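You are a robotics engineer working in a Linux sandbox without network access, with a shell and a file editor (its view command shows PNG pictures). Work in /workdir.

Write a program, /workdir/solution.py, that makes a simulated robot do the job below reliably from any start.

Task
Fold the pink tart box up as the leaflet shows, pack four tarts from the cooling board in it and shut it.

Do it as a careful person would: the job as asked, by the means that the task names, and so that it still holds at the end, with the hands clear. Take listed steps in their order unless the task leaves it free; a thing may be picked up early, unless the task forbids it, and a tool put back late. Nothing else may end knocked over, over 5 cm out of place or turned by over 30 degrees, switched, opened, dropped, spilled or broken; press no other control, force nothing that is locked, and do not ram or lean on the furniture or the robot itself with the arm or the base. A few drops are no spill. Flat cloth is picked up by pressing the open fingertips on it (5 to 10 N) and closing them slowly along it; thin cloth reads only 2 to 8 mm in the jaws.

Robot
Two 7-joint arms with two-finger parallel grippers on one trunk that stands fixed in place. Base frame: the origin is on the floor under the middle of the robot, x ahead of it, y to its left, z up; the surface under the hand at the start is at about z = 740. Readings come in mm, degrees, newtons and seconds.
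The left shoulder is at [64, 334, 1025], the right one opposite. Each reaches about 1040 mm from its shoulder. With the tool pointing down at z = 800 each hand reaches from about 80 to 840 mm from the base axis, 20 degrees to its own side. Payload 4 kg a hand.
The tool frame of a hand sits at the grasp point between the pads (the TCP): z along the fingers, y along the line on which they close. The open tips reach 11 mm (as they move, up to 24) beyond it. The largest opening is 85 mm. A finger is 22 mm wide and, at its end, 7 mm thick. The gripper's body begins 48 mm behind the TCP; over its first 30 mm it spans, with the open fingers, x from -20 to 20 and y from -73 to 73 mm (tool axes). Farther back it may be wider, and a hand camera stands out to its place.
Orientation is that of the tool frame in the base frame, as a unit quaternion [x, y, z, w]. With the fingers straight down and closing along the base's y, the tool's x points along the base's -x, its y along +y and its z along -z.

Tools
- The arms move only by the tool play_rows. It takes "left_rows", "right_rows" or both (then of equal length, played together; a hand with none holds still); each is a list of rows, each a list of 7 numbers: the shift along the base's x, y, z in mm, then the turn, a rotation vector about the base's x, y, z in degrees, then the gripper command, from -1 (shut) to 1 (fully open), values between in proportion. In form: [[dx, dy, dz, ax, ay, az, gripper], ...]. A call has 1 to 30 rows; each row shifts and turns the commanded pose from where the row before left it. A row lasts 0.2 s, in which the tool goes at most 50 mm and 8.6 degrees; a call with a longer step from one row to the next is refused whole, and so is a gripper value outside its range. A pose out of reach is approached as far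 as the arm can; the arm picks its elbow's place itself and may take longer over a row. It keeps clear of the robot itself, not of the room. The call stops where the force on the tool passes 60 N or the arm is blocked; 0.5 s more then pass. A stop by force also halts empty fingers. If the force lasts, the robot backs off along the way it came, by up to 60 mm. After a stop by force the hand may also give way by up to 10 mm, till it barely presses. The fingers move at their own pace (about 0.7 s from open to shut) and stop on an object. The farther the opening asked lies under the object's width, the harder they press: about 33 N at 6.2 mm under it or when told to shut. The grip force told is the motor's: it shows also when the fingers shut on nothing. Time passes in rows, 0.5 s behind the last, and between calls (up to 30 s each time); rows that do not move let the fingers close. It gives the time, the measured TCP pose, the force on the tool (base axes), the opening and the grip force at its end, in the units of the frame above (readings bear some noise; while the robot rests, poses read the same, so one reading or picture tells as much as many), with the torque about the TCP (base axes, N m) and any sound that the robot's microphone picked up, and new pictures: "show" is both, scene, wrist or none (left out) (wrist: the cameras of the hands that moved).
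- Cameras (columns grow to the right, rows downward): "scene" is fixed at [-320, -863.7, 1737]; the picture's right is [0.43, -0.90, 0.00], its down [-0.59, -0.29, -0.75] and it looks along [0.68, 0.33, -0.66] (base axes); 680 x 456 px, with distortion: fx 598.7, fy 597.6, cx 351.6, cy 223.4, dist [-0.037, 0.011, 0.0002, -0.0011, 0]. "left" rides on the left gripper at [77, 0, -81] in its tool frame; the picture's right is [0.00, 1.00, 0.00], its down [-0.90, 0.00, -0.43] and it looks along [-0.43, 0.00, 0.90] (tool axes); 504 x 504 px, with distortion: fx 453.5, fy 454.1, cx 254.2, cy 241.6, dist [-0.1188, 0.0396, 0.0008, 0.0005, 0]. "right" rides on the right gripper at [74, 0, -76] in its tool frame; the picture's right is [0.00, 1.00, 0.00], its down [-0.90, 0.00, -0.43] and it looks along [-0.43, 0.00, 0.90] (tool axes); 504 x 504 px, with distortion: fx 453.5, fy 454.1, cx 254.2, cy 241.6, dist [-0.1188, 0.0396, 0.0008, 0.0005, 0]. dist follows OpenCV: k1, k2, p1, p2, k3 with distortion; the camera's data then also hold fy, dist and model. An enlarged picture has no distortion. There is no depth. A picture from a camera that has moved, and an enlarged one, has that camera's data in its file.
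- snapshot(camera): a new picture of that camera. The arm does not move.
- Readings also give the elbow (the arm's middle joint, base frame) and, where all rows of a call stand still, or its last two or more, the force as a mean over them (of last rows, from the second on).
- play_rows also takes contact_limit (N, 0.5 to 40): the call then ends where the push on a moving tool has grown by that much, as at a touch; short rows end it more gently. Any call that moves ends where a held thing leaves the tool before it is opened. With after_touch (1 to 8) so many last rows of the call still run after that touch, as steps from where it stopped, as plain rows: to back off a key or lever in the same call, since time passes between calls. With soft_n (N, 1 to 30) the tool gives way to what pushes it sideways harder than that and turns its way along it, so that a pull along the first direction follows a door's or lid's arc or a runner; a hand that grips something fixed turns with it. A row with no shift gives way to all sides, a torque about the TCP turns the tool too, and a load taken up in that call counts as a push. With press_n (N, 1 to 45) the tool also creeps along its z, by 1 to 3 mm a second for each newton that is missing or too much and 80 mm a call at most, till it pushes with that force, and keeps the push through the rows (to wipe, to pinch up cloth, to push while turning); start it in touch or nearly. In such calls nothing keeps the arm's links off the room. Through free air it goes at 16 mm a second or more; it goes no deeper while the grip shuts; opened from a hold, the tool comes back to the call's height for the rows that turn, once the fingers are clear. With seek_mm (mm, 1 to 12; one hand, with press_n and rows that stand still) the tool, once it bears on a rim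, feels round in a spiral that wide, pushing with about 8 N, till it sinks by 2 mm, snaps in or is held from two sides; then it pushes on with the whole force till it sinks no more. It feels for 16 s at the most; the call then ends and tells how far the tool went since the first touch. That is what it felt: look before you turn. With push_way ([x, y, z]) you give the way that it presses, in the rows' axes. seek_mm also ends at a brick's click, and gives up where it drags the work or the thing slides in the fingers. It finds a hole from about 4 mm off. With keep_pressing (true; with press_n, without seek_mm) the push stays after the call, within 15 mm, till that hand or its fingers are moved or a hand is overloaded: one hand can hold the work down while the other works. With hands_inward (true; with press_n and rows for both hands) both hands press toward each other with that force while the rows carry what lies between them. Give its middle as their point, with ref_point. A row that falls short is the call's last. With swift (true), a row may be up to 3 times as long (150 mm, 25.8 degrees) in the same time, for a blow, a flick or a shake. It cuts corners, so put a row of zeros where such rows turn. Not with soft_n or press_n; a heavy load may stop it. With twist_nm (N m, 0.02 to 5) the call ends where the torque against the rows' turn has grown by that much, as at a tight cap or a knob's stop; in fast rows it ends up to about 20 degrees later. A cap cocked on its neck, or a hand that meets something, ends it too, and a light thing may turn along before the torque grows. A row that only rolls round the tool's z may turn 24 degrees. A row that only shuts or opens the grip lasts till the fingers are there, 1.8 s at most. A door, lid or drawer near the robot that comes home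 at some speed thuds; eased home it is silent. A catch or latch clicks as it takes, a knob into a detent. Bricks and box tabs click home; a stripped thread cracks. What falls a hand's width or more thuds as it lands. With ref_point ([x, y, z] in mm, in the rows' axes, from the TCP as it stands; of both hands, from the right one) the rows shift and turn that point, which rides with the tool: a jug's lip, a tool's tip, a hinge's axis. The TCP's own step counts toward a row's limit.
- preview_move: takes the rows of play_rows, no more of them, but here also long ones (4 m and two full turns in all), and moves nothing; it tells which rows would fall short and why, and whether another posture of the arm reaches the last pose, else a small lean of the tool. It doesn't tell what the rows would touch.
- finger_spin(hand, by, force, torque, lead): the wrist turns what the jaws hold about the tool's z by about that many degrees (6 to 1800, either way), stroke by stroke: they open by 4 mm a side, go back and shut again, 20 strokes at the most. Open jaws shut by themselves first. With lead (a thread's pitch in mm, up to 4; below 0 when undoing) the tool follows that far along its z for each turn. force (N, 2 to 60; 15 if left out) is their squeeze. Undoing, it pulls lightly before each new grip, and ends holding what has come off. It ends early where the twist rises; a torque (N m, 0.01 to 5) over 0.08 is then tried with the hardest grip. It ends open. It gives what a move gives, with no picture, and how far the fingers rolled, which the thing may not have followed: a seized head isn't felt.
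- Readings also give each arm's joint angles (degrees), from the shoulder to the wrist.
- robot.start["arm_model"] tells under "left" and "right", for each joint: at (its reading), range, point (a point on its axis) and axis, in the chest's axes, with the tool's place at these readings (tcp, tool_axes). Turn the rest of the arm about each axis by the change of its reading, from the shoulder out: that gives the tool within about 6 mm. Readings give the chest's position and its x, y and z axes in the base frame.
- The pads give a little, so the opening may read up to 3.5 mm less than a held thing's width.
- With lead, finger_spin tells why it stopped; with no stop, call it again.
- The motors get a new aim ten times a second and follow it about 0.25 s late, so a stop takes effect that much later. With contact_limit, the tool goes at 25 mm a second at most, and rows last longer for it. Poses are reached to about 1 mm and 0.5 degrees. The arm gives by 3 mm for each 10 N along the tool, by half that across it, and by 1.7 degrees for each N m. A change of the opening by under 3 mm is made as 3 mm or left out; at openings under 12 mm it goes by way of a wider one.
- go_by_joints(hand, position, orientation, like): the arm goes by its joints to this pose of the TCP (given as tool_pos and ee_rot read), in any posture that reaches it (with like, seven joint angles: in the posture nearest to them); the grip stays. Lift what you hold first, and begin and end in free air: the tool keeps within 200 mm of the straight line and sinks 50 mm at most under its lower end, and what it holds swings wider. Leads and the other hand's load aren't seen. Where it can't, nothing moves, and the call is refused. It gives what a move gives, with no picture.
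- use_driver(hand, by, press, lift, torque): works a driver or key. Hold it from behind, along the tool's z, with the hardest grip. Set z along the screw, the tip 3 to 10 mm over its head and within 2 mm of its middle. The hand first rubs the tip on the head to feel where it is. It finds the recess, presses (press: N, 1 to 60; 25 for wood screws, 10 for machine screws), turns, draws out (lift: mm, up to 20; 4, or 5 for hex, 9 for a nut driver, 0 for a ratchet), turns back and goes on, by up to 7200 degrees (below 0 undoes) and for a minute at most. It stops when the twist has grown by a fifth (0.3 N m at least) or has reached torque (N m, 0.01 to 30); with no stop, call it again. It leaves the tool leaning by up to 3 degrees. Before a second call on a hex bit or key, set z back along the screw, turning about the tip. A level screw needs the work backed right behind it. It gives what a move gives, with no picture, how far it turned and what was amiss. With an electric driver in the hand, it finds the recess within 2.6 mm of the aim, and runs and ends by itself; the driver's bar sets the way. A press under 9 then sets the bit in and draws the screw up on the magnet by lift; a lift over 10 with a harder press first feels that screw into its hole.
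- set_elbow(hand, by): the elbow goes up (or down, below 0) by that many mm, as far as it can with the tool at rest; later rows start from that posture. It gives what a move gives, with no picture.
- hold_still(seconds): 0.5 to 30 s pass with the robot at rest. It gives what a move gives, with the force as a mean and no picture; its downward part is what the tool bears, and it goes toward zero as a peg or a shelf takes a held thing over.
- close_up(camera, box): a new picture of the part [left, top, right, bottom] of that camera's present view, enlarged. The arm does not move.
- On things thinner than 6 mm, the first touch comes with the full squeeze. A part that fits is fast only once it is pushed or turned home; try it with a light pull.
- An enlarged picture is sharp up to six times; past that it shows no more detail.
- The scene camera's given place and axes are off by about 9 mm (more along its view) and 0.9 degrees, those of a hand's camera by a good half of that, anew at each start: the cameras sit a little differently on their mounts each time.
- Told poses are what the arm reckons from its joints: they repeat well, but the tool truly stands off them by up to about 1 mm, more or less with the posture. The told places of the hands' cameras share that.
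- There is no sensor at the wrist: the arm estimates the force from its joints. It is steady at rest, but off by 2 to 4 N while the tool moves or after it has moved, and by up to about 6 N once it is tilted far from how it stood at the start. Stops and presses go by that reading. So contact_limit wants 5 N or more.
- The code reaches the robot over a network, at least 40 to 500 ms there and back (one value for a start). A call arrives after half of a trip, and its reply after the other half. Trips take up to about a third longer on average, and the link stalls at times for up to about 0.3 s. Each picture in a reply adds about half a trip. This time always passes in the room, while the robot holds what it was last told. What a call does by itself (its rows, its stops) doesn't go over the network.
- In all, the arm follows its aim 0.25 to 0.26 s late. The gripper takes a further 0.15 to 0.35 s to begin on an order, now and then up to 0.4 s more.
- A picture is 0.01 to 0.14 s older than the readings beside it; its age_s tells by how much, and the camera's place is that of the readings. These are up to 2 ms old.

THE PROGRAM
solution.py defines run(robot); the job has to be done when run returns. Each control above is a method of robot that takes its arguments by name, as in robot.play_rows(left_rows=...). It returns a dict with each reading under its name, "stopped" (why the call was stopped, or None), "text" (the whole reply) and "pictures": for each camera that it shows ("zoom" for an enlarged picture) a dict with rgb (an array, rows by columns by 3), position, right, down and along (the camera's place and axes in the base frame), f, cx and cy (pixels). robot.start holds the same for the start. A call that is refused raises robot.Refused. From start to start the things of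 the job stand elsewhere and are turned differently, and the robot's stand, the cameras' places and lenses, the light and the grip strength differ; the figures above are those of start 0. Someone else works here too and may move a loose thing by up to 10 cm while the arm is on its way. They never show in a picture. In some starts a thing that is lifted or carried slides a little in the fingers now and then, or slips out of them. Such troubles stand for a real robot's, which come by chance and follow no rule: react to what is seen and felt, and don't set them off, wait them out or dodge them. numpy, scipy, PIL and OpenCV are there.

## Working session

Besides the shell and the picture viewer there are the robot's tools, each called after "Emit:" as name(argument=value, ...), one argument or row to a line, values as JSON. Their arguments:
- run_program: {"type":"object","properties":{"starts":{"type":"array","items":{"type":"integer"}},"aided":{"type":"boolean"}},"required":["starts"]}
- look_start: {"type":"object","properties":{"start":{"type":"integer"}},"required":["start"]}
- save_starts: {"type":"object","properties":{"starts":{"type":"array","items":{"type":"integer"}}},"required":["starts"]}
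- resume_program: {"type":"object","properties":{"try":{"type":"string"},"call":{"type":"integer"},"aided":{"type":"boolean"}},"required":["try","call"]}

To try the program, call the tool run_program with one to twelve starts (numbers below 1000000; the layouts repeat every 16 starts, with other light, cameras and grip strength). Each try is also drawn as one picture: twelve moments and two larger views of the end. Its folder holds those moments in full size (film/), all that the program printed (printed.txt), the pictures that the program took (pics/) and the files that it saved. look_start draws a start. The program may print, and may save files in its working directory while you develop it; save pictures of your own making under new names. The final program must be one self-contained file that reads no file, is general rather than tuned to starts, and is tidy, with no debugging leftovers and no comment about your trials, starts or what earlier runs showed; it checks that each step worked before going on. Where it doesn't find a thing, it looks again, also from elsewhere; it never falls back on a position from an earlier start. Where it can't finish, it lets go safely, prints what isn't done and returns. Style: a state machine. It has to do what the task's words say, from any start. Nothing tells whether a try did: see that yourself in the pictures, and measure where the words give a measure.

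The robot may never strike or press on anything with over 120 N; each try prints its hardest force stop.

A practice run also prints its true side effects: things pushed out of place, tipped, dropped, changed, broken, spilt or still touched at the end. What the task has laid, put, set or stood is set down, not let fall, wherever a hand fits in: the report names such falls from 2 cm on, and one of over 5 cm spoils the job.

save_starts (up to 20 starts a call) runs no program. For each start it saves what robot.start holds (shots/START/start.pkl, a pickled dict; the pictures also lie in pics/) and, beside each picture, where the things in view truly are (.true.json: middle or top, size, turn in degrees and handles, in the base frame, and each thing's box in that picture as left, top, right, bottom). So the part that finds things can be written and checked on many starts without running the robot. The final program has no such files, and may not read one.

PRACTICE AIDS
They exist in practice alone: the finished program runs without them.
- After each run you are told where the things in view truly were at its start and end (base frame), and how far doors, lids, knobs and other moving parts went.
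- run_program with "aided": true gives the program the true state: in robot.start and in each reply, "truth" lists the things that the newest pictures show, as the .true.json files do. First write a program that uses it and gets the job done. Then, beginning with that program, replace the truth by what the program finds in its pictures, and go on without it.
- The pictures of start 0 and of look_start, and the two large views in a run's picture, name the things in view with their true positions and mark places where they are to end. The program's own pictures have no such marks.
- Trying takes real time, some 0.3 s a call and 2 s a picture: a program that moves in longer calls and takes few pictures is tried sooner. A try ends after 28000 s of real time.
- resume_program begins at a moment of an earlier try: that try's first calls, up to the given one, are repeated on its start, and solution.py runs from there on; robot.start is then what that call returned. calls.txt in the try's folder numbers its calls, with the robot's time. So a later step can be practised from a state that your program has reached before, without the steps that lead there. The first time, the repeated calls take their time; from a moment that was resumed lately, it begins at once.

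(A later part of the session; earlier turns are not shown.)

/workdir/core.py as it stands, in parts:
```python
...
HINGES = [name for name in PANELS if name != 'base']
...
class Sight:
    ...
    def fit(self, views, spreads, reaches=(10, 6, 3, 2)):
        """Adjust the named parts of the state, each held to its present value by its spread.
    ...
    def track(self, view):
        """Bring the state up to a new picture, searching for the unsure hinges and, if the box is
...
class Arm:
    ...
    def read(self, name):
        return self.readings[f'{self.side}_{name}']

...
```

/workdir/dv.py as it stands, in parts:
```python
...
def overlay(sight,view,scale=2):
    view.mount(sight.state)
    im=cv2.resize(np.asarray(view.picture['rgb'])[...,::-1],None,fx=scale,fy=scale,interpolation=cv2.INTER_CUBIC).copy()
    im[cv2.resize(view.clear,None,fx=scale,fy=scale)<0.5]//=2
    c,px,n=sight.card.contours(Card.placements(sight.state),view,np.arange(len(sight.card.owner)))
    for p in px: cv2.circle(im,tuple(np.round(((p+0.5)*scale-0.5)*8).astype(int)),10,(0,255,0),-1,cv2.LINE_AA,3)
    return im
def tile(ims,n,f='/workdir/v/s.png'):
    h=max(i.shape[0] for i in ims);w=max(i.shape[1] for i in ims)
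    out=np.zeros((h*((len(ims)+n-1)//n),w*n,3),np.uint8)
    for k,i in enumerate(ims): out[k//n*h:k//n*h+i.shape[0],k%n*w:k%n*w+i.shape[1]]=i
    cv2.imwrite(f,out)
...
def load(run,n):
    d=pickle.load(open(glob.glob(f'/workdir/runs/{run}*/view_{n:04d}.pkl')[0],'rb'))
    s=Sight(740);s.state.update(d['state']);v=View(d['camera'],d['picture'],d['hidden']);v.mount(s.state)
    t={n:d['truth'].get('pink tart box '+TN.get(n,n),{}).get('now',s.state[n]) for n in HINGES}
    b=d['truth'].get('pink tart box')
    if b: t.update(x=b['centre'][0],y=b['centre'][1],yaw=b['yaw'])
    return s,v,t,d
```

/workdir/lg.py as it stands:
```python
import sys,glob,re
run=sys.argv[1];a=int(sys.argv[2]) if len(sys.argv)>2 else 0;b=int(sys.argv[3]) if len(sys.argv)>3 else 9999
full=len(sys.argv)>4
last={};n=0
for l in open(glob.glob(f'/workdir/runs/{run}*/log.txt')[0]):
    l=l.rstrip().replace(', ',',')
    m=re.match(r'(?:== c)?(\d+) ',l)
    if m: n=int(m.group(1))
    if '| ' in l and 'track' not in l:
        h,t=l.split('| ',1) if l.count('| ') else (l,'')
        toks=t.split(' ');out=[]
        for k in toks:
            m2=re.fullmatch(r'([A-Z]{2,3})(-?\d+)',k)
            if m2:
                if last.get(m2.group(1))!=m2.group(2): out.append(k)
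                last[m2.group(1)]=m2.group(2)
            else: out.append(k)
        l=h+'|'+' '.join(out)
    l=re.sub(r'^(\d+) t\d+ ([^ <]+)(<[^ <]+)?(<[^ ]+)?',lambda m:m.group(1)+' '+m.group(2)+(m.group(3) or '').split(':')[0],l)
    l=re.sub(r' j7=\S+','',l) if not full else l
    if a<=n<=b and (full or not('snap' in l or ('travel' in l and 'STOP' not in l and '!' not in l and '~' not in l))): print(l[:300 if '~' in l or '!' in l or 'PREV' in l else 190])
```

```bash
cd /workdir && sed -n '/^CARD/,/^HINGES/p' src/b_sight.py | head -50; cat > ears.py <<'E'
import glob,re,sys
for f in sorted(sum([glob.glob(f'runs/{g}_start*/log.txt') for g in sys.argv[1:]],[])):
    L=open(f).read().splitlines();out=[]
    def parse(l):
        b=re.search(r'\| box\[(.*?), (.*?)\] (\S+) (.*)',l);a={k:int(v) for k,v in re.findall(r'([A-Z]{2,3})(-?\d+)',b[4])}
        return [float(b[i]) for i in (1,2,3)],a
    for i,l in enumerate(L):
        if re.match(r'\d+ t\d+ swing_ear:\d+<fold\S* [LR](19|2\d) ',l):
            (p0,a0),(p1,a1)=parse(L[i-1]),parse(l)
            x,y=map(float,re.search(r'tip\[(.*?), (.*?),',L[i-1]).groups())
            s='R' if x>0 else 'L';e=s+('BE' if y>0 else 'FE')
            d=((p1[0]-p0[0])**2+(p1[1]-p0[1])**2)**.5
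            out.append(f"{e}:{a0.get(s+'S')}>{a1.get(s+'S')},{a1.get(e)}"+(f" **{d:.0f}mm" if d>1.5 else ''))
    print(f.split('/')[1][:11],' '.join(out))
E
python ears.py 06? 07? 080
```

```text
061_start10 LBE:93>88,158 RBE:90>85,155 LFE:87>90,145 RFE:84>89,144
061_start15 LBE:89>85,159 RBE:90>86,159 LFE:83>88,145 RFE:83>88,147
061_start5 LBE:92>86,158 RBE:91>86,155 LFE:85>89,148 RFE:86>86,143
061_start6 LBE:92>87,160 RBE:90>87,156 LFE:85>89,146 RFE:87>89,141
061_start7 LBE:92>88,158 RBE:91>85,164 **3mm LFE:86>89,144 RFE:86>86,144
061_start8 LBE:92>87,160 RBE:91>84,157 **2mm LFE:86>89,146 RFE:84>88,143
062_start10 
063_start10 
064_start10 
065_start18 
065_start19 LBE:92>88,158 RBE:90>83,154 LFE:86>90,145 RFE:84>84,145
065_start24 LBE:92>87,159 RBE:90>83,153 LFE:86>89,146 RFE:83>83,143
065_start26 LBE:92>83,159 RBE:91>87,153 LFE:83>89,148 RFE:86>89,142
065_start27 LBE:92>88,158 RBE:90>86,156 LFE:87>88,144 RFE:86>86,141
065_start28 LBE:89>83,159 RBE:91>86,156 LFE:82>88,147 RFE:85>85,142
065_start29 LBE:92>87,159 RBE:90>86,154 LFE:86>89,145 RFE:85>86,142
065_start31 LBE:87>82,158 RBE:90>85,156 LFE:80>86,146 RFE:84>88,145
066_start16 LBE:92>86,159 RBE:90>85,156 LFE:86>89,145 RFE:86>86,142
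066_start17 LBE:91>87,159 RBE:91>86,154 LFE:86>89,148 RFE:86>86,140
066_start20 LBE:92>86,158 RBE:90>86,156 LFE:86>89,144 RFE:86>88,142
066_start21 LBE:93>89,158 RBE:91>86,156 LFE:87>90,144 RFE:86>86,143
066_start22 LBE:92>87,160 RBE:90>86,156 LFE:86>89,145 RFE:85>85,140
066_start23 LBE:92>86,158 RBE:91>82,164 **7mm LFE:85>89,145 RFE:86>86,142
066_start25 LBE:93>85,157 RBE:91>85,155 LFE:85>89,145 RFE:87>87,141
066_start30 LBE:92>87,159 RBE:90>86,156 LFE:86>89,146 RFE:85>85,141
066_start34 LBE:96>83,164 **7mm RBE:89>85,158 LFE:83>90,150 RFE:84>87,144
066_start42 LBE:93>88,159 RBE:90>86,158 LFE:87>88,145 RFE:86>86,142
066_start45 LBE:92>86,158 RBE:90>85,156 LFE:85>89,146 RFE:85>85,143
066_start47 LBE:86>82,160 RBE:89>83,155 LFE:81>85,146 RFE:83>88,144
068_start22 
069_start30 
070_start42 
071_start22 
072_start32 LBE:92>87,159 RBE:90>85,156 LFE:86>88,145 RFE:85>85,141
072_start33 LBE:92>88,159 RBE:90>86,156 LFE:86>89,145 RFE:86>86,143
072_start35 LBE:92>86,158 RBE:90>86,155 LFE:86>89,146 RFE:86>86,143
072_start36 LBE:92>87,161 RBE:90>86,154 LFE:86>89,147 RFE:85>85,142
072_start37 LBE:92>86,161 RBE:90>86,155 LFE:85>89,146 RFE:85>85,142
072_start38 LBE:92>87,160 RBE:90>86,156 LFE:86>89,145 RFE:85>86,141
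072_start39 LBE:93>88,158 RBE:91>83,158 **3mm LFE:87>88,143 RFE:86>86,143
072_start40 LBE:92>85,156 RBE:90>85,156 LFE:85>89,146 RFE:85>85,143
072_start41 LBE:92>87,157 RBE:90>86,156 LFE:87>90,145 RFE:86>87,143
072_start43 LBE:92>88,158 RBE:90>85,155 LFE:87>90,144 RFE:85>85,142
072_start44 LBE:92>86,159 RBE:90>85,156 LFE:86>89,147 RFE:85>85,142
072_start46 LBE:92>86,160 RBE:90>85,155 LFE:86>88,144 RFE:85>85,141
073_start39 
074_start39 
075_start39 
076_start39 
077_start37 
077_start43 
078_start37 
079_start32 
079_start37 
079_start38 
079_start43 
079_start44 
080_start48 LBE:92>85,158 RBE:90>86,155 LFE:85>88,145 RFE:86>86,142
080_start49 LBE:92>88,157 RBE:90>84,158 LFE:86>89,144 RFE:85>85,144
080_start50 LBE:87>83,161 RBE:89>84,156 LFE:81>83,147 RFE:84>88,143
080_start51 LBE:92>87,159 RBE:96>117,18 **30mm LFE:86>88,144 RFE:96>138,-10 **23mm RFE:97>142,-18 **18mm RFE:97>142,-17 **18mm RFE:97>141,-16 **18mm
080_start52 LBE:92>88,158 RBE:89>85,157 LFE:86>89,144 RFE:85>85,142
080_start53 LBE:92>86,160 RBE:90>86,155 LFE:85>89,147 RFE:85>88,142
080_start55 LBE:92>86,161 RBE:91>84,166 **8mm LFE:86>89,144 RFE:84>84,141
080_start58 LBE:92>87,160 RBE:92>88,155 LFE:86>89,145 RFE:87>89,142
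080_start61 LBE:92>86,160 RBE:90>85,155 LFE:85>88,145 RFE:84>90,143
080_start63 LBE:95>89,159 RBE:90>86,154 LFE:88>90,147 RFE:84>88,142
```

```bash
cd /workdir && sed -n '/^CARD/,$p' src/a_base.py | head -70; python lg.py 080_start51 76 117 | cut -c1-200 | grep -v "wait\|PREVIEW" | head -40
```

```text
CARD = 3.0
Panel = namedtuple('Panel', 'parent hinge out length outline')


def both_halves(half):
    return half + [(-x, y) for x, y in reversed(half)]


def lay_out_panels():
    """Each panel's parent, hinge point, direction away from the hinge, length and outline."""
    def panel(parent, x, y, out, outline):
        hinge, out, outline = vec(x, y, CARD / 2), vec(*out, 0), np.array(outline, float)
        return Panel(parent, hinge, out, ((outline - hinge[:2]) @ out[:2]).max(), outline)

    def strip(parent, y, half):
        return panel(parent, 0, y, (0, np.sign(y)), both_halves(half))

    panels = {
        'base': panel(None, 0, 0, (0, 1), both_halves([(76.4, -81.5), (76.4, 81.5)])),
        'front wall': strip('base', -81.5, [(76.6, -81.5), (77.8, -88), (77.8, -124.6)]),
        'wall top': strip('front wall', -124.6, [(73.8, -124.6), (73.8, -130.8)]),
        'inner wall': strip('wall top', -130.8, [
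            (73.8, -130.8), (71.3, -172.5), (59, -172.5), (57.5, -175.6), (26.5, -175.6),
            (25, -172.5)]),
        'back wall': strip('base', 81.5, [(76.4, 81.5), (76.4, 124.7)]),
        'lid': strip('back wall', 124.7, [(72, 124.7), (72, 277.7)]),
        'flap': strip('lid', 277.7, [(67.5, 277.7), (55.8, 312.6)]),
    }
    for side, sign in (('left', -1), ('right', 1)):
        def sided(parent, x, y, out, outline):
            return panel(parent, sign * x, y, (sign * out[0], out[1]),
                         [(sign * u, v) for u, v in outline])
        wall = side + ' side'
        panels[wall] = sided('base', 76.4, 0, (1, 0), [
            (76.4, -78.2), (120, -78.2), (120, 78.2), (76.4, 78.2)])
        panels[side + ' back ear'] = sided(wall, 99, 78.2, (0, 1), [
            (79.5, 78.2), (118, 78.2), (118, 108.5), (108, 128.9), (79.5, 128.9)])
        panels[side + ' front ear'] = sided(wall, 99, -78.2, (0, -1), [
            (79.5, -78.2), (118, -78.2), (118, -115), (108, -134.5), (79.5, -134.5)])
        panels[side + ' wing'] = sided('lid', 72, 205, (1, 0), [
            (72, 130.5), (80, 132.5), (89, 139.5), (98, 151), (107.3, 170), (107.3, 257.7),
            (72, 271.2)])
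    return panels


PANELS = lay_out_panels()
HINGES = [name for name in PANELS if name != 'base']


def carried_by(hinges):
    """The panels that move when these hinges turn."""
    moved = []
    for name, panel in PANELS.items():
        if name in hinges or panel.parent in moved:
            moved.append(name)
    return moved
== c76 t158 fold_right_side err[0.4,-0.2,0.9] 0.1  edge 43,41 |
   track True 0.80 0.2s err[-0.2,-0.0,0.9] 0.1  | est
82 touches:724<press_down R2 tip[-14.5,20.6,6.6] F[1.8,-1.9,2.7] w0.0g26.2 |box[-0.2,-0.0] 0.1
83 press_down:1200<hold R6 tip[-15.1,20.1,3.8] F[6.6,6.7,35.7] w0.0g25.7 |box[-0.9,-0.7] 0.1
84 press_down:1202<hold R3 tip[-15.1,20.1,3.8] F[4.7,2.3,33.4] w0.0g26.5 |box[-0.9,-0.7] 0.1
   track True 0.86 0.2s err[-0.2,-0.6,0.9] 0.0  | est
90 lift_from_below:1255<fold L2 tip[147.6,-9.3,-11.7] F[-2.5,-0.4,-0.1] w0.0g29.2 |box[-0.2,-0.6] 0.0
91 touches:724<lift_from_below L1 tip[116.2,-9.7,-24.5] F[0.6,0.5,-0.2] w0.0g29.2 |box[-0.2,-0.6] 0.0
92 overfold:1217<lift_from_below L22 tip[41.0,-9.0,31.0] F[12.6,-0.7,8.8] w0.0g25.5 |box[-2.3,-1.4] 0.0 RS143 RBE-17 RFE-17
93 overfold:1220<lift_from_below L3 tip[37.8,-9.2,27.6] F[15.4,-1.1,11.4] w0.0g25.8 |box[-3.0,-0.6] -1.0 RS150 RBE-38 RFE-39
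94 overfold:1220<lift_from_below L3 tip[32.9,-8.9,25.7] F[7.1,1.4,6.7] w0.0g26.1 |box[-3.0,-0.6] -1.0 RS157 RBE-65 RFE-65
95 overfold:1220<lift_from_below L3 tip[33.2,-8.7,26.2] F[3.7,2.4,4.2] w0.0g26.6 |box[-3.0,-0.6] -1.0 RS156 RBE-64 RFE-64
96 overfold:1220<lift_from_below L3 tip[33.5,-9.0,27.3] F[2.3,1.9,3.3] w0.0g26.2 |box[-3.0,-0.6] -1.0 RS154 RBE-59 RFE-59
98 overfold:1223<lift_from_below L6 tip[113.9,-10.0,79.2] F[-2.8,0.1,0.3] w0.0g29.0 |box[-3.7,-1.4] -1.0 RS90 RBE-32 RFE-32
99 rise:810<look L2 tip[113.2,-9.2,114.2] F[-1.7,0.4,-1.3] w0.0g28.6 |box[-3.7,-1.4] -1.0
   track True 0.80 4.2s err[0.1,-0.6,0.9] -0.3 RS75/90 RBE-10/-32 RFE6/-32 | est RS75 RFE6 RBE-10
105 lift_from_below:1255<fold L2 tip[136.3,-10.2,34.9] F[-1.3,-1.4,1.5] w0.0g29.7 |box[0.1,-0.6] -0.3
106 touches:724<lift_from_below L1 tip[105.7,-10.4,21.8] F[-0.6,0.8,0.9] w0.0g28.9 |box[0.1,-0.6] -0.3
107 overfold:1217<lift_from_below L16 tip[36.9,-9.1,23.1] F[11.7,-0.4,12.4] w0.0g26.4 |box[0.1,-0.6] -0.3 RS160 RBE-75 RFE-75
108 overfold:1220<lift_from_below L3 tip[36.0,-9.0,22.4] F[16.4,-1.5,20.2] w0.0g25.8 |box[0.1,-0.6] -0.3 RS161 RBE-79 RFE-79
109 overfold:1220<lift_from_below L3 tip[35.8,-9.1,22.3] F[16.6,-1.5,20.8] w0.0g25.6 |box[0.1,-0.6] -0.3
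110 overfold:1220<lift_from_below L3 tip[35.6,-9.1,22.3] F[16.4,-1.5,20.6] w0.0g26.1 |box[0.1,-0.6] -0.3
111 overfold:1220<lift_from_below L3 tip[35.4,-9.1,22.3] F[16.3,-1.5,20.7] w0.0g26.0 |box[0.1,-0.6] -0.3
113 overfold:1223<lift_from_below L6 tip[103.1,-10.2,79.6] F[-2.7,0.1,-1.3] w0.0g28.9 |box[-1.3,-0.6] -0.3 RS96 RBE-45 RFE-45
114 rise:810<look L2 tip[103.0,-9.3,114.3] F[-2.2,1.2,0.8] w0.0g28.8 |box[-1.3,-0.6] -0.3
   track True 0.87 3.4s err[-0.5,-0.5,0.9] -0.2  | est RS96 RFE-46 RBE-43
== c117 t232 fold_left_side err[-0.5,-0.5,0.9] -0.2  edge 49,44 |
```

```bash
cd /workdir && sed -n '/^class Sight/,/^class Table/p' src/b_sight.py; cat t_s.py; cat t_v.py | head -30
```

```text
class Sight:
    """What is known of the box's place, its fold angles and the cameras' mounts. Each entry of
    unsure gives ranges of angles for hinges that have to be searched for together."""

    def __init__(self, table_height):
        self.card = Card()
        self.state = {'x': 0.0, 'y': 0.0, 'z': table_height, 'yaw': 0.0,
                      **{name: 0.0 for name in HINGES}}
        self.unsure = ()

    @property
    def box(self):
        return Frame([self.state[key] for key in 'xyz'], self.state['yaw'])

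    def measure(self, view, reach, panels=tuple(PANELS)):
        """Pair the model's contours with the steps in pinkness up to reach pixels away."""
        view.mount(self.state)
        wanted = np.array([name in panels for name in PANELS])[self.card.owner]
        chosen, pixels, normals = self.card.contours(
            Card.placements(self.state), view, np.flatnonzero(wanted))
        offsets = np.arange(-reach - 1.5, reach + 1.6, 0.5)
        line = pixels[:, None] + normals[:, None] * offsets[:, None]
        amount, share = view.sample(view.pinkness, line), view.sample(view.pink, line)
        drop, offsets = amount[:, :-4] - amount[:, 4:], offsets[2:-2]
        merit = ((share[:, :-4] - share[:, 4:] + drop / 60)
                 * np.exp(-0.5 * (offsets / (0.8 * reach)) ** 2))
        best = offsets[merit.argmax(1)][:, None]
        weights = np.maximum(drop, 0) ** 2 * (np.abs(offsets - best) <= 1.5) + 1e-9
        shift = (weights * offsets).sum(1) / weights.sum(1)
        found = merit.max(1, initial=0) > 0.3
        return chosen[found], (pixels + normals * shift[:, None])[found], normals[found], len(found)

    def misfit(self, state, views, pairs):
        placements, parts = Card.placements(state), []
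        for view, (chosen, pixels, normals, _) in zip(views, pairs):
            view.mount(state)
            points = self.card.edge_points(placements, chosen)[0]
            parts.append(((view.project(points) - pixels) * normals).sum(1))
        return np.concatenate(parts)

    def fit(self, views, spreads, reaches=(10, 6, 3, 2)):
        """Adjust the named parts of the state, each held to its present value by its spread.
        Returns for each view the share of the model's contour that is found in place."""
        names = list(spreads)
        prior = np.array([self.state.setdefault(name, 0.0) for name in names])
        stiffness = np.array([spreads[name] for name in names], float) ** -2
        for reach in reaches:
            pairs = [self.measure(view, reach) for view in views]
            errors = self.misfit(self.state, views, pairs)
            slopes = np.stack([
                self.misfit({**self.state, name: self.state[name] + 0.01}, views, pairs) - errors
                for name in names], 1) / 0.01
            now, step = np.array([self.state[name] for name in names]), np.zeros(len(names))
            for _ in range(6):
                weighted = slopes.T * 0.2 / (1 + ((errors + slopes @ step) * 4 / reach) ** 2)
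                step = np.linalg.solve(weighted @ slopes + np.diag(stiffness),
                                       stiffness * (prior - now) - weighted @ errors)
            self.state.update(zip(names, now + step))
        return [float((np.abs(self.misfit(self.state, [view], [pair])) < 1.5).sum()
                      / max(pair[3], 40)) for view, pair in zip(views, pairs)]

    def cover(self, view):
        """By how many pixels the pink outweighs the rest within the model's outline."""
        inside = np.zeros(view.clear.shape, np.uint8)
        for panel, axes, shift in zip(PANELS.values(), *Card.placements(self.state)):
            pixels = view.project(panel.outline @ axes.T[:2] + axes[:, 2] * CARD / 2 + shift, 25)
            if (pixels != OFF_PICTURE).all():
                cv2.fillPoly(inside, [np.round(pixels).astype(np.int32)], 1)
        return float(view.evidence[inside > 0].sum())

    def scan(self, view, ranges):
        """Set these hinges to the angles, out of their ranges, that explain the picture best."""
        panels, expected = carried_by(ranges), tuple(self.state[name] for name in ranges)

        def merit(angles):
            self.state.update(zip(ranges, angles))
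            pair = self.measure(view, 3, panels)
            close = np.exp(-0.5 * (self.misfit(self.state, [view], [pair]) / 2.5) ** 2).sum()
            return close - 0.4 * pair[3] + self.cover(view) / 150

        choices = [expected, *itertools.product(*ranges.values())]
        self.state.update(zip(ranges, max(choices, key=merit)))

    def locate(self, views, radius, turns):
        """Search round the present place for where the model's pink shape matches the pictures.
        Returns the share of that shape that was seen to match."""
        cell, box = 4.0, self.box
        near, wide = (np.arange(-count, count + 1) * cell for count in (92, 92 + int(radius / cell)))
        evidence, seen = 0, 0
        for view in views:
            view.mount(self.state)
            pixels = view.project(level_grid(box, wide, wide, CARD))
            evidence += view.sample(view.evidence, pixels)
            seen += view.sample(view.clear, pixels)
        evidence = (evidence / np.maximum(seen, 1)).astype(np.float32)
        targets = level_grid(box, near, near, CARD).reshape(-1, 3)
        shape = self.card.cast(Card.placements(self.state), views[0].eye, targets)[0]
        shape = shape.reshape(len(near), -1).astype(np.float32)
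        template = 2 * shape - cv2.dilate(shape, np.ones((15, 15)))
        results = []
        for angle in turns:
            turned = cv2.warpAffine(
                template, cv2.getRotationMatrix2D((92, 92), -float(angle), 1), template.shape)
            _, score, _, (i, j) = cv2.minMaxLoc(cv2.matchTemplate(evidence, turned, cv2.TM_CCORR))
            results.append((score, wide[i + 92], wide[j + 92], angle))
        score, x, y, angle = max(results)
        self.state['x'], self.state['y'], _ = box.to_base((x, y, 0))
        self.state['yaw'] = wrap(box.yaw + angle)
        return score / np.abs(template).sum()

    def track(self, view):
        """Bring the state up to a new picture, searching for the unsure hinges and, if the box is
        not where it was, ever more widely for its place. Returns whether it was recognised."""
        place, before, results = {'x': 8, 'y': 8, 'yaw': 4}, dict(self.state), []
        for search in ('here', 'near', 'far'):
            self.state.update(before)
            if search == 'far':
                self.locate([view], 130, range(-40, 41, 3))
            if search != 'here':
                self.fit([view], place, (20, 12, 6, 3))
            for ranges in self.unsure * min(len(self.unsure), 2):
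                self.scan(view, ranges)
            folded = {name: 3 for name in HINGES if abs(self.state[name]) > 2}
            self.fit([view], {**place, **folded}, (8, 5, 3, 2))
            share = self.fit([view], place, (2,))[0]
            results.append((share - 0.03 * len(results), dict(self.state)))
            if share > 0.75:
                break
        self.share, state = max(results, key=lambda result: result[0])
        self.state.update(state if self.share > 0.4 else before)
        return self.share > 0.4


def colours(view, pixels):
    """Log brightness and two hues at these pixels."""
    red, green, blue = np.moveaxis(view.sample(view.rgb, pixels), -1, 0)
    total = red + green + blue + 30
    return np.dstack([np.log(total), (red - green) / total, (green - blue) / total])


class Table:
import sys,pickle,glob,time,dv
from core import *
TN={'flap':'lid flap','left wing':'left lid wing','right wing':'right lid wing'}
def load(run,n):
    d=pickle.load(open(f'runs/{run}/view_{n:04d}.pkl','rb'));st,sc=pickle.load(open(f'runs/{run}/scan_{n:04d}.pkl','rb'))
    v=View(d['camera'],d['picture'],d['hidden']);s=Sight(740);s.state.update(st);s.unsure=sc
    t={n:d['truth'].get('pink tart box '+TN.get(n,n),{}).get('now') for n in HINGES}
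    return v,s,t,sc
if __name__=='__main__':
    v,s,t,sc=load('066_start34',131)
    print([(list(r),) for r in sc],{k:round(x) for k,x in s.state.items() if k in HINGES and abs(x)>1},{k:round(x) for k,x in t.items() if x and abs(x)>1})
    st=dict(s.state)
    for order in ((0,1,2),(0,1,2,0),(1,2,0,1,2)):
        s.state.update(st);s.unsure=[sc[i] for i in order];s.track(v);print(order,s.share,{k:round(x) for k,x in s.state.items() if k in HINGES and abs(x)>1})
from dv import *
ims=[]
for a in sys.argv[2:]:
    r,n=a.split(':');s,v,t,d=load(r,int(n));im=np.asarray(v.picture['rgb'])[...,::-1].copy()
    cv2.putText(im,a,(5,20),0,0.6,(0,0,255),2);ims.append(im)
    print(a,[(np.round(x['centre']).tolist(),x.get('yaw')) for x in d['tarts']] if sys.argv[1]=='t' else '')
tile(ims,3)
```

```bash
cd /workdir && grep -n "snap" runs/080_start51/log.txt | sed -n 1,200p | awk '{print $1,$3,$5}' | tr '\n' ';' | cut -c1-1500; cat > t_o.py <<'E'
# overlay: estimate (re-tracked) and truth, for run:call
from dv import *
import t_s
ims=[]
for a in sys.argv[1:]:
    r,n=a.split(':');v,s,t,sc=t_s.load(r,int(n));before=dict(s.state);s.track(v)
    show=lambda st:{k:round(x) for k,x in st.items() if k in HINGES and x and abs(x)>1}
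    print(a,'%.2f'%s.share,show(s.state),show(t));ims.append(overlay(s,v,1.4))
    s.state.update({k:x for k,x in t.items() if x is not None});print('  truth share',s.fit([v],{'x':8,'y':8,'yaw':4},(8,5,3,2)));ims.append(overlay(s,v,1.4))
tile(ims,2)
E
grep -B2 "RS75/90" runs/080_start51/log.txt | cut -c1-60
```

```text
3:2 find_box:1492 scene;7:5 picture_of:1060<survey:1501 right;21:19 picture_of:1060<survey:1512 right;23:21 picture_of:1060<survey:1512 right;25:23 picture_of:1060<survey:1512 right;28:26 picture_of:1060<survey:1512 right;31:28 picture_of:1060<place_box:1521 right;40:36 picture_of:1060<place_box:1521 right;50:45 picture_of:1060<place_box:1521 right;60:54 picture_of:1060<place_box:1521 right;69:62 picture_of:1060<place_box:1521 right;73:64 picture_of:1060<calibrate:1541 right;75:66 picture_of:1060<calibrate:1541 right;78:69 picture_of:1060<calibrate:1541 right;81:72 calibrate:1546 left;83:74 calibrate:1546 left;88:79 look:1082<hold:1177<fold_right_side:1552 right;95:87 look:1082<fold_right_side:1553 left;109:102 look:1082<working_on:1099<fold:1239 left;123:117 look:1082<working_on:1099<fold:1239 left;129:122 look:1082<hold:1177<fold_left_side:1558 left;136:130 look:1082<fold_left_side:1559 right;155:149 look:1082<working_on:1099<fold:1239 right;165:159 look:1082<working_on:1099<fold:1239 right;174:169 look:1082<working_on:1099<fold:1239 right;185:179 look:1082<hold:1177<fold_front_ears:1575 left;192:184 picture_of:1060<place_box:1521 right;201:192 picture_of:1060<place_box:1521 right;206:196 look:1082<hold:1177<fold_front_ears:1575 left;214:205 look:1082<fold_front_ears:1576 right;223:215 look:1082<working_on:1099<fold:1239 right;232:225 look:1082<working_on:1099<fold:1239 right;241:235 look:1082<working_on:1099<fold:1239 right;250:245 look:1082<working_on:1099<fold:1239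 right
101 t202 travel:766<approach:1131<look:1081 L3 tip[124.4, -1
102 t202 look:1082<working_on:1099<fold:1239 snap left | box
   track True 0.80 4.2s err[0.1, -0.6, 0.9] -0.3 RS75/90 RBE
```

```bash
cd /workdir && python t_o.py 080_start51:102 080_start51:169
```

```text
080_start51:102 0.80 {'right side': 75, 'right back ear': -10, 'right front ear': 6} {'right side': 90, 'right back ear': -32, 'right front ear': -32}
  truth share [0.9]
080_start51:169 0.70 {'left side': 86, 'left back ear': 93, 'left front ear': -36, 'right side': 97, 'right back ear': 92, 'right front ear': -45} {'front wall': 1, 'left side': 86, 'left back ear': 92, 'left front ear': -36, 'right side': 117, 'right front ear': -45}
  truth share [0.896551724137931]
```

View /workdir/v/s.png

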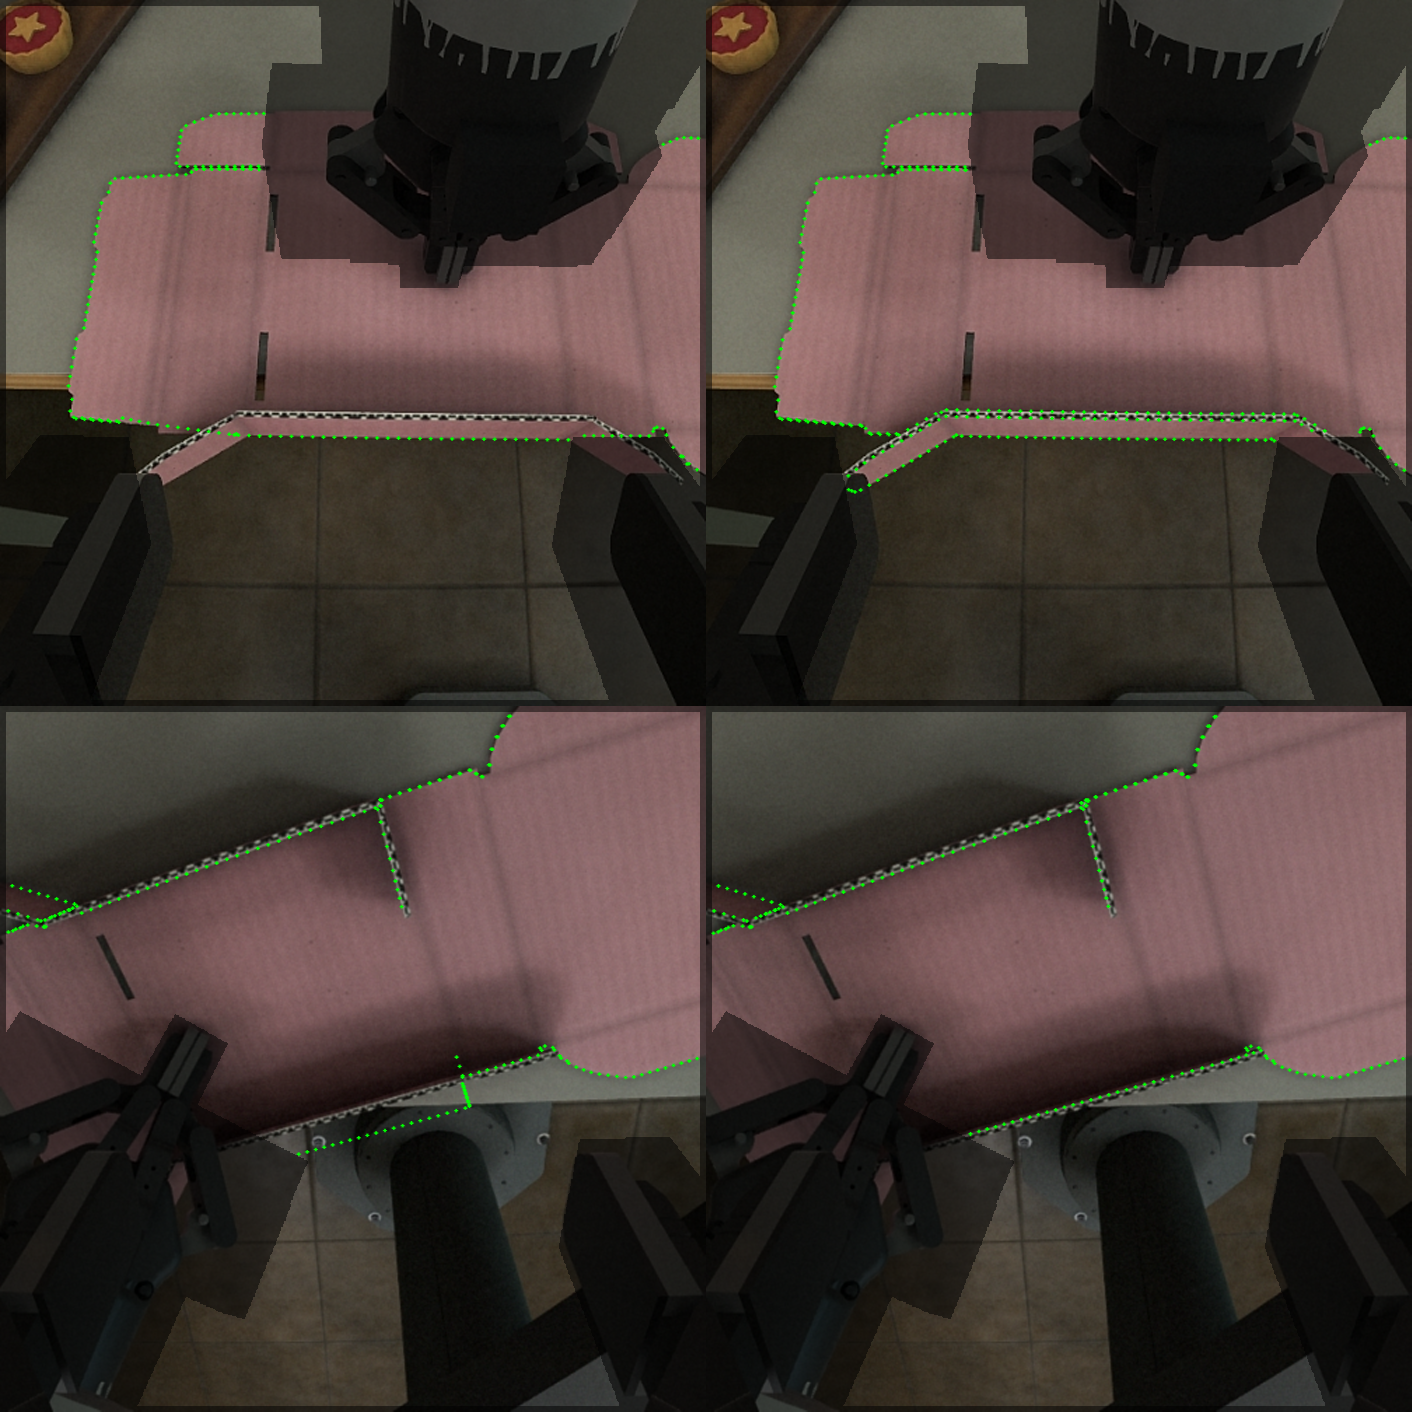

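```bash
cd /workdir && grep "^==" runs/080_start50/log.txt | cut -c1-170 | sed -n 5,12p; python lg.py 080_start50 205 247 | cut -c1-200 | grep -v "wait\|rise"; cat roll.py
```

```text
== c69 t131 fold_right_side err[0.8, 0.3, 0.3] -0.4  edge 41,43 | 
== c95 t169 fold_left_side err[0.8, 1.0, 0.3] -0.1  edge 46,46 | RS89 RBE-32 RFE-32
== c137 t242 fold_back_ears err[1.1, 0.7, 0.3] -0.5  edge 47,35 | LS87 LBE-15 LFE-15 RS89 RBE-32 RFE-32
== c157 t290 fold_front_ears err[0.0, 0.2, 0.3] -0.3  edge 48,36 | LS81 LBE93 LFE-15 RS84 RBE91 RFE-32
== c194 t363 roll_front err[0.8, 0.8, 0.3] 0.2  edge 47,37 | LS82 LBE93 LFE85 RS88 RBE91 RFE83
== c250 t472 roll_front err[3.6, 2.7, 0.3] -0.0 FW57/52 WT0/36 IW102/70 LFE90/85 RFE90/86 edge 46,37 | FW52 WT36 IW70 LS88 LBE93 LFE85 RS89 RBE91 RFE86
== c288 t547 roll_front err[3.4, 3.3, 0.3] -0.3 FW57/52 WT0/36 IW102/72 LFE90/85 RFE90/86 edge 44,37 | FW52 WT36 IW72 LS88 LBE93 LFE85 RS89 RBE91 RFE86
== c326 t618 roll_front err[3.5, 2.9, 0.3] -0.4 FW48/52 WT54/36 IW100/72 LFE90/85 RFE90/86 edge 43,36 | FW52 WT36 IW72 LS88 LBE93 LFE85 RS89 RBE91 RFE86
   track True 0.95 0.1s err[0.2,1.1,0.3] 0.4  | est
210 raise_wall:1348<roll_front L3 tip[105.3,-166.4,-31.8] F[-1.6,3.4,-2.5] w0.0g20.1 |box[0.2,1.1] 0.4
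211 touches:724<raise_wall L1 tip[67.3,-165.7,-32.2] F[4.3,1.8,-1.4] w0.0g20.1 |box[0.2,1.1] 0.4
212 raise_wall:1351<roll_front L25 tip[52.5,-90.3,30.2] F[-1.5,1.7,-0.8] w0.0g19.9 |box[0.2,1.1] 0.4 FW89 LFE89 RS86 RFE90
214 raise_wall:1353<roll_front L7 tip[114.1,-168.9,103.7] F[-1.3,4.3,-1.9] w0.0g19.9 |box[0.2,1.1] 0.4 FW49 LFE85 RFE83
217 lift_elbow:801<travel L0 tip[115.2,-168.9,113.9] F[-1.6,3.8,-1.9] w0.0g19.7 |box[0.2,0.1] 0.4 !left hand out of reach,approached as far as the arm can: row 1
   track True 0.96 0.8s err[1.1,0.1,0.3] 0.3  | est FW50
221 lift_elbow:801<travel L0 tip[125.1,-60.6,194.6] F[-1.7,1.4,-0.6] w85.3g0.0 |box[0.1,0.1] 0.3 !left hand out of reach,approached as far as the arm can: row 1
223 roll_inner_wall:1366<roll_front L3 tip[11.2,-167.7,48.0] F[-0.2,4.0,-1.6] w44.3g0.1 |box[0.1,0.1] 0.3
224 roll_inner_wall:1367<roll_front L18 tip[10.2,-65.1,51.1] F[-1.5,-0.5,1.4] w48.7g0.4 |box[0.1,0.1] 0.3 FW92 WT57 IW13 LFE101 RS84 RFE107
225 roll_inner_wall:1369<roll_front L6 tip[9.7,-63.2,39.6] F[-0.3,-1.0,6.6] w44.1g2.2 |box[0.1,0.1] 0.3 FW91 WT52 IW56 LS84 LFE97 RS85 RFE99
226 roll_inner_wall:1369<roll_front L5 tip[12.0,-65.8,28.3] F[0.3,1.1,4.1] w34.0g0.4 |box[0.1,0.1] 0.3 FW90 WT62 IW70 LS86 LFE93 RS86 RFE93 STOP stopped in row 3 (left hand): the held thing 
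227 roll_inner_wall:1369<roll_front L2 tip[10.9,-67.6,25.9] F[0.5,2.1,2.4] w31.5g1.2 |box[0.1,0.1] 0.3 FW88 WT66 IW74 LFE91 RFE91
228 roll_inner_wall:1369<roll_front L4 tip[10.4,-71.3,17.6] F[-2.0,2.2,1.4] w25.6g2.3 |box[0.1,0.1] 0.3 WT65 IW90 LS87 LFE89 RS87 RFE89
229 pinch_inner_wall:1379<roll_front L4 tip[10.8,-78.0,16.9] F[-3.7,-2.8,-7.8] w9.2g35.3 |box[0.1,0.1] 0.3 FW90 WT67 IW113 LS88 LFE90 RS88 RFE90
230 pinch_inner_wall:1382<roll_front L6 tip[11.0,-77.4,17.0] F[-5.1,4.4,-6.8] w11.1g36.9 |box[0.1,0.1] 0.3 WT61 IW117
231 pinch_inner_wall:1382<roll_front L5 tip[11.2,-76.8,17.9] F[-3.1,5.8,-8.1] w13.2g36.5 |box[0.1,0.1] 0.3 WT54 IW119
232 pinch_inner_wall:1382<roll_front L8 tip[11.3,-78.3,17.6] F[-3.3,4.0,-6.5] w9.2g35.8 |box[0.1,0.1] 0.3 FW91 WT59 IW120
233 pinch_inner_wall:1384<roll_front L4 tip[11.9,-76.8,18.3] F[-3.3,4.0,0.7] w15.1g1.1 |box[0.1,0.1] 0.3 FW90 WT58 IW113
234 pinch_inner_wall:1385<roll_front L3 tip[10.3,-78.6,13.3] F[-1.7,2.9,2.7] w15.1g1.3 |box[0.1,0.1] 0.3 IW117
235 pinch_inner_wall:1386<roll_front L7 tip[10.3,-78.6,13.1] F[0.8,3.7,-0.5] w9.2g36.8 |box[0.1,0.1] 0.3 FW91 WT60 IW120
236 pinch_inner_wall:1389<roll_front L4 tip[10.5,-78.3,13.6] F[-0.1,4.4,0.4] w13.2g1.6 |box[0.1,0.1] 0.3 FW90 WT58 IW117
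237 pinch_inner_wall:1390<roll_front L5 tip[31.0,-78.9,84.7] F[0.7,1.5,-0.6] w35.3g0.0 |box[0.1,0.1] 0.3 FW52 WT36 IW71 LFE85 RFE86
238 lift_elbow:801<travel L0 tip[30.5,-78.9,84.3] F[-1.5,1.1,0.0] w35.3g0.1 |box[0.1,0.1] 0.3 !left hand out of reach,approached as far as the arm can: row 1
240 seat_tabs:1397<roll_front L1 tip[-10.2,-78.2,53.5] F[-1.3,0.2,0.5] w0.0g26.7 |box[0.1,0.1] 0.3 FW50 WT40 IW81
241 seat_tabs:1398<roll_front L10 tip[-10.1,-75.1,50.6] F[3.6,0.9,14.6] w0.0g26.8 |box[0.1,0.1] 0.3 FW54 IW84 LS90 LFE88 RS90 RFE87
244 lift_elbow:801<travel L0 tip[-9.7,-77.7,100.2] F[0.4,1.4,-1.9] w0.0g27.3 |box[0.1,0.1] 0.3 !left hand out of reach,approached as far as the arm can: row 1
   track True 0.93 2.6s err[0.7,0.6,0.3] -0.0 FW57/52 WT0/36 IW102/71 LFE90/85 RFE90/86 | est FW57 WT0 IW102
FAILURE roll_front the tabs did not click into their slots
import sys,glob,re
for f in sorted(sum((glob.glob(f'runs/{a}/log.txt') for a in sys.argv[1].split()),[])):
    print(f.split('/')[1]);k=0;L=open(f).read().splitlines();lo=int(sys.argv[2]) if len(sys.argv)>2 else 3
    for i,l in enumerate(L):
        if re.match(r'\d+ t\d+ (roll_inner|pinch_inner|seat_tabs)',l):
            k+=1
            if 'approach' in L[i-1]: k=1
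            g=lambda n:(re.search(r'\b'+n+r'(-?\d+)',l.split('|')[-1]) or [0,'0'])[1]
            m=re.search(r'tip\[([^\]]*)\] F\[([^\]]*)\] (w\S+)',l)
            if lo<=k or 'click' in l: print('  ',l.split()[0],m[1].replace(' ',''),m[2].replace(' ',''),m[3],*[n+g(n) for n in('FW','WT','IW')],'STOP'*('STOP' in l),'click'*l.count('click'))
```

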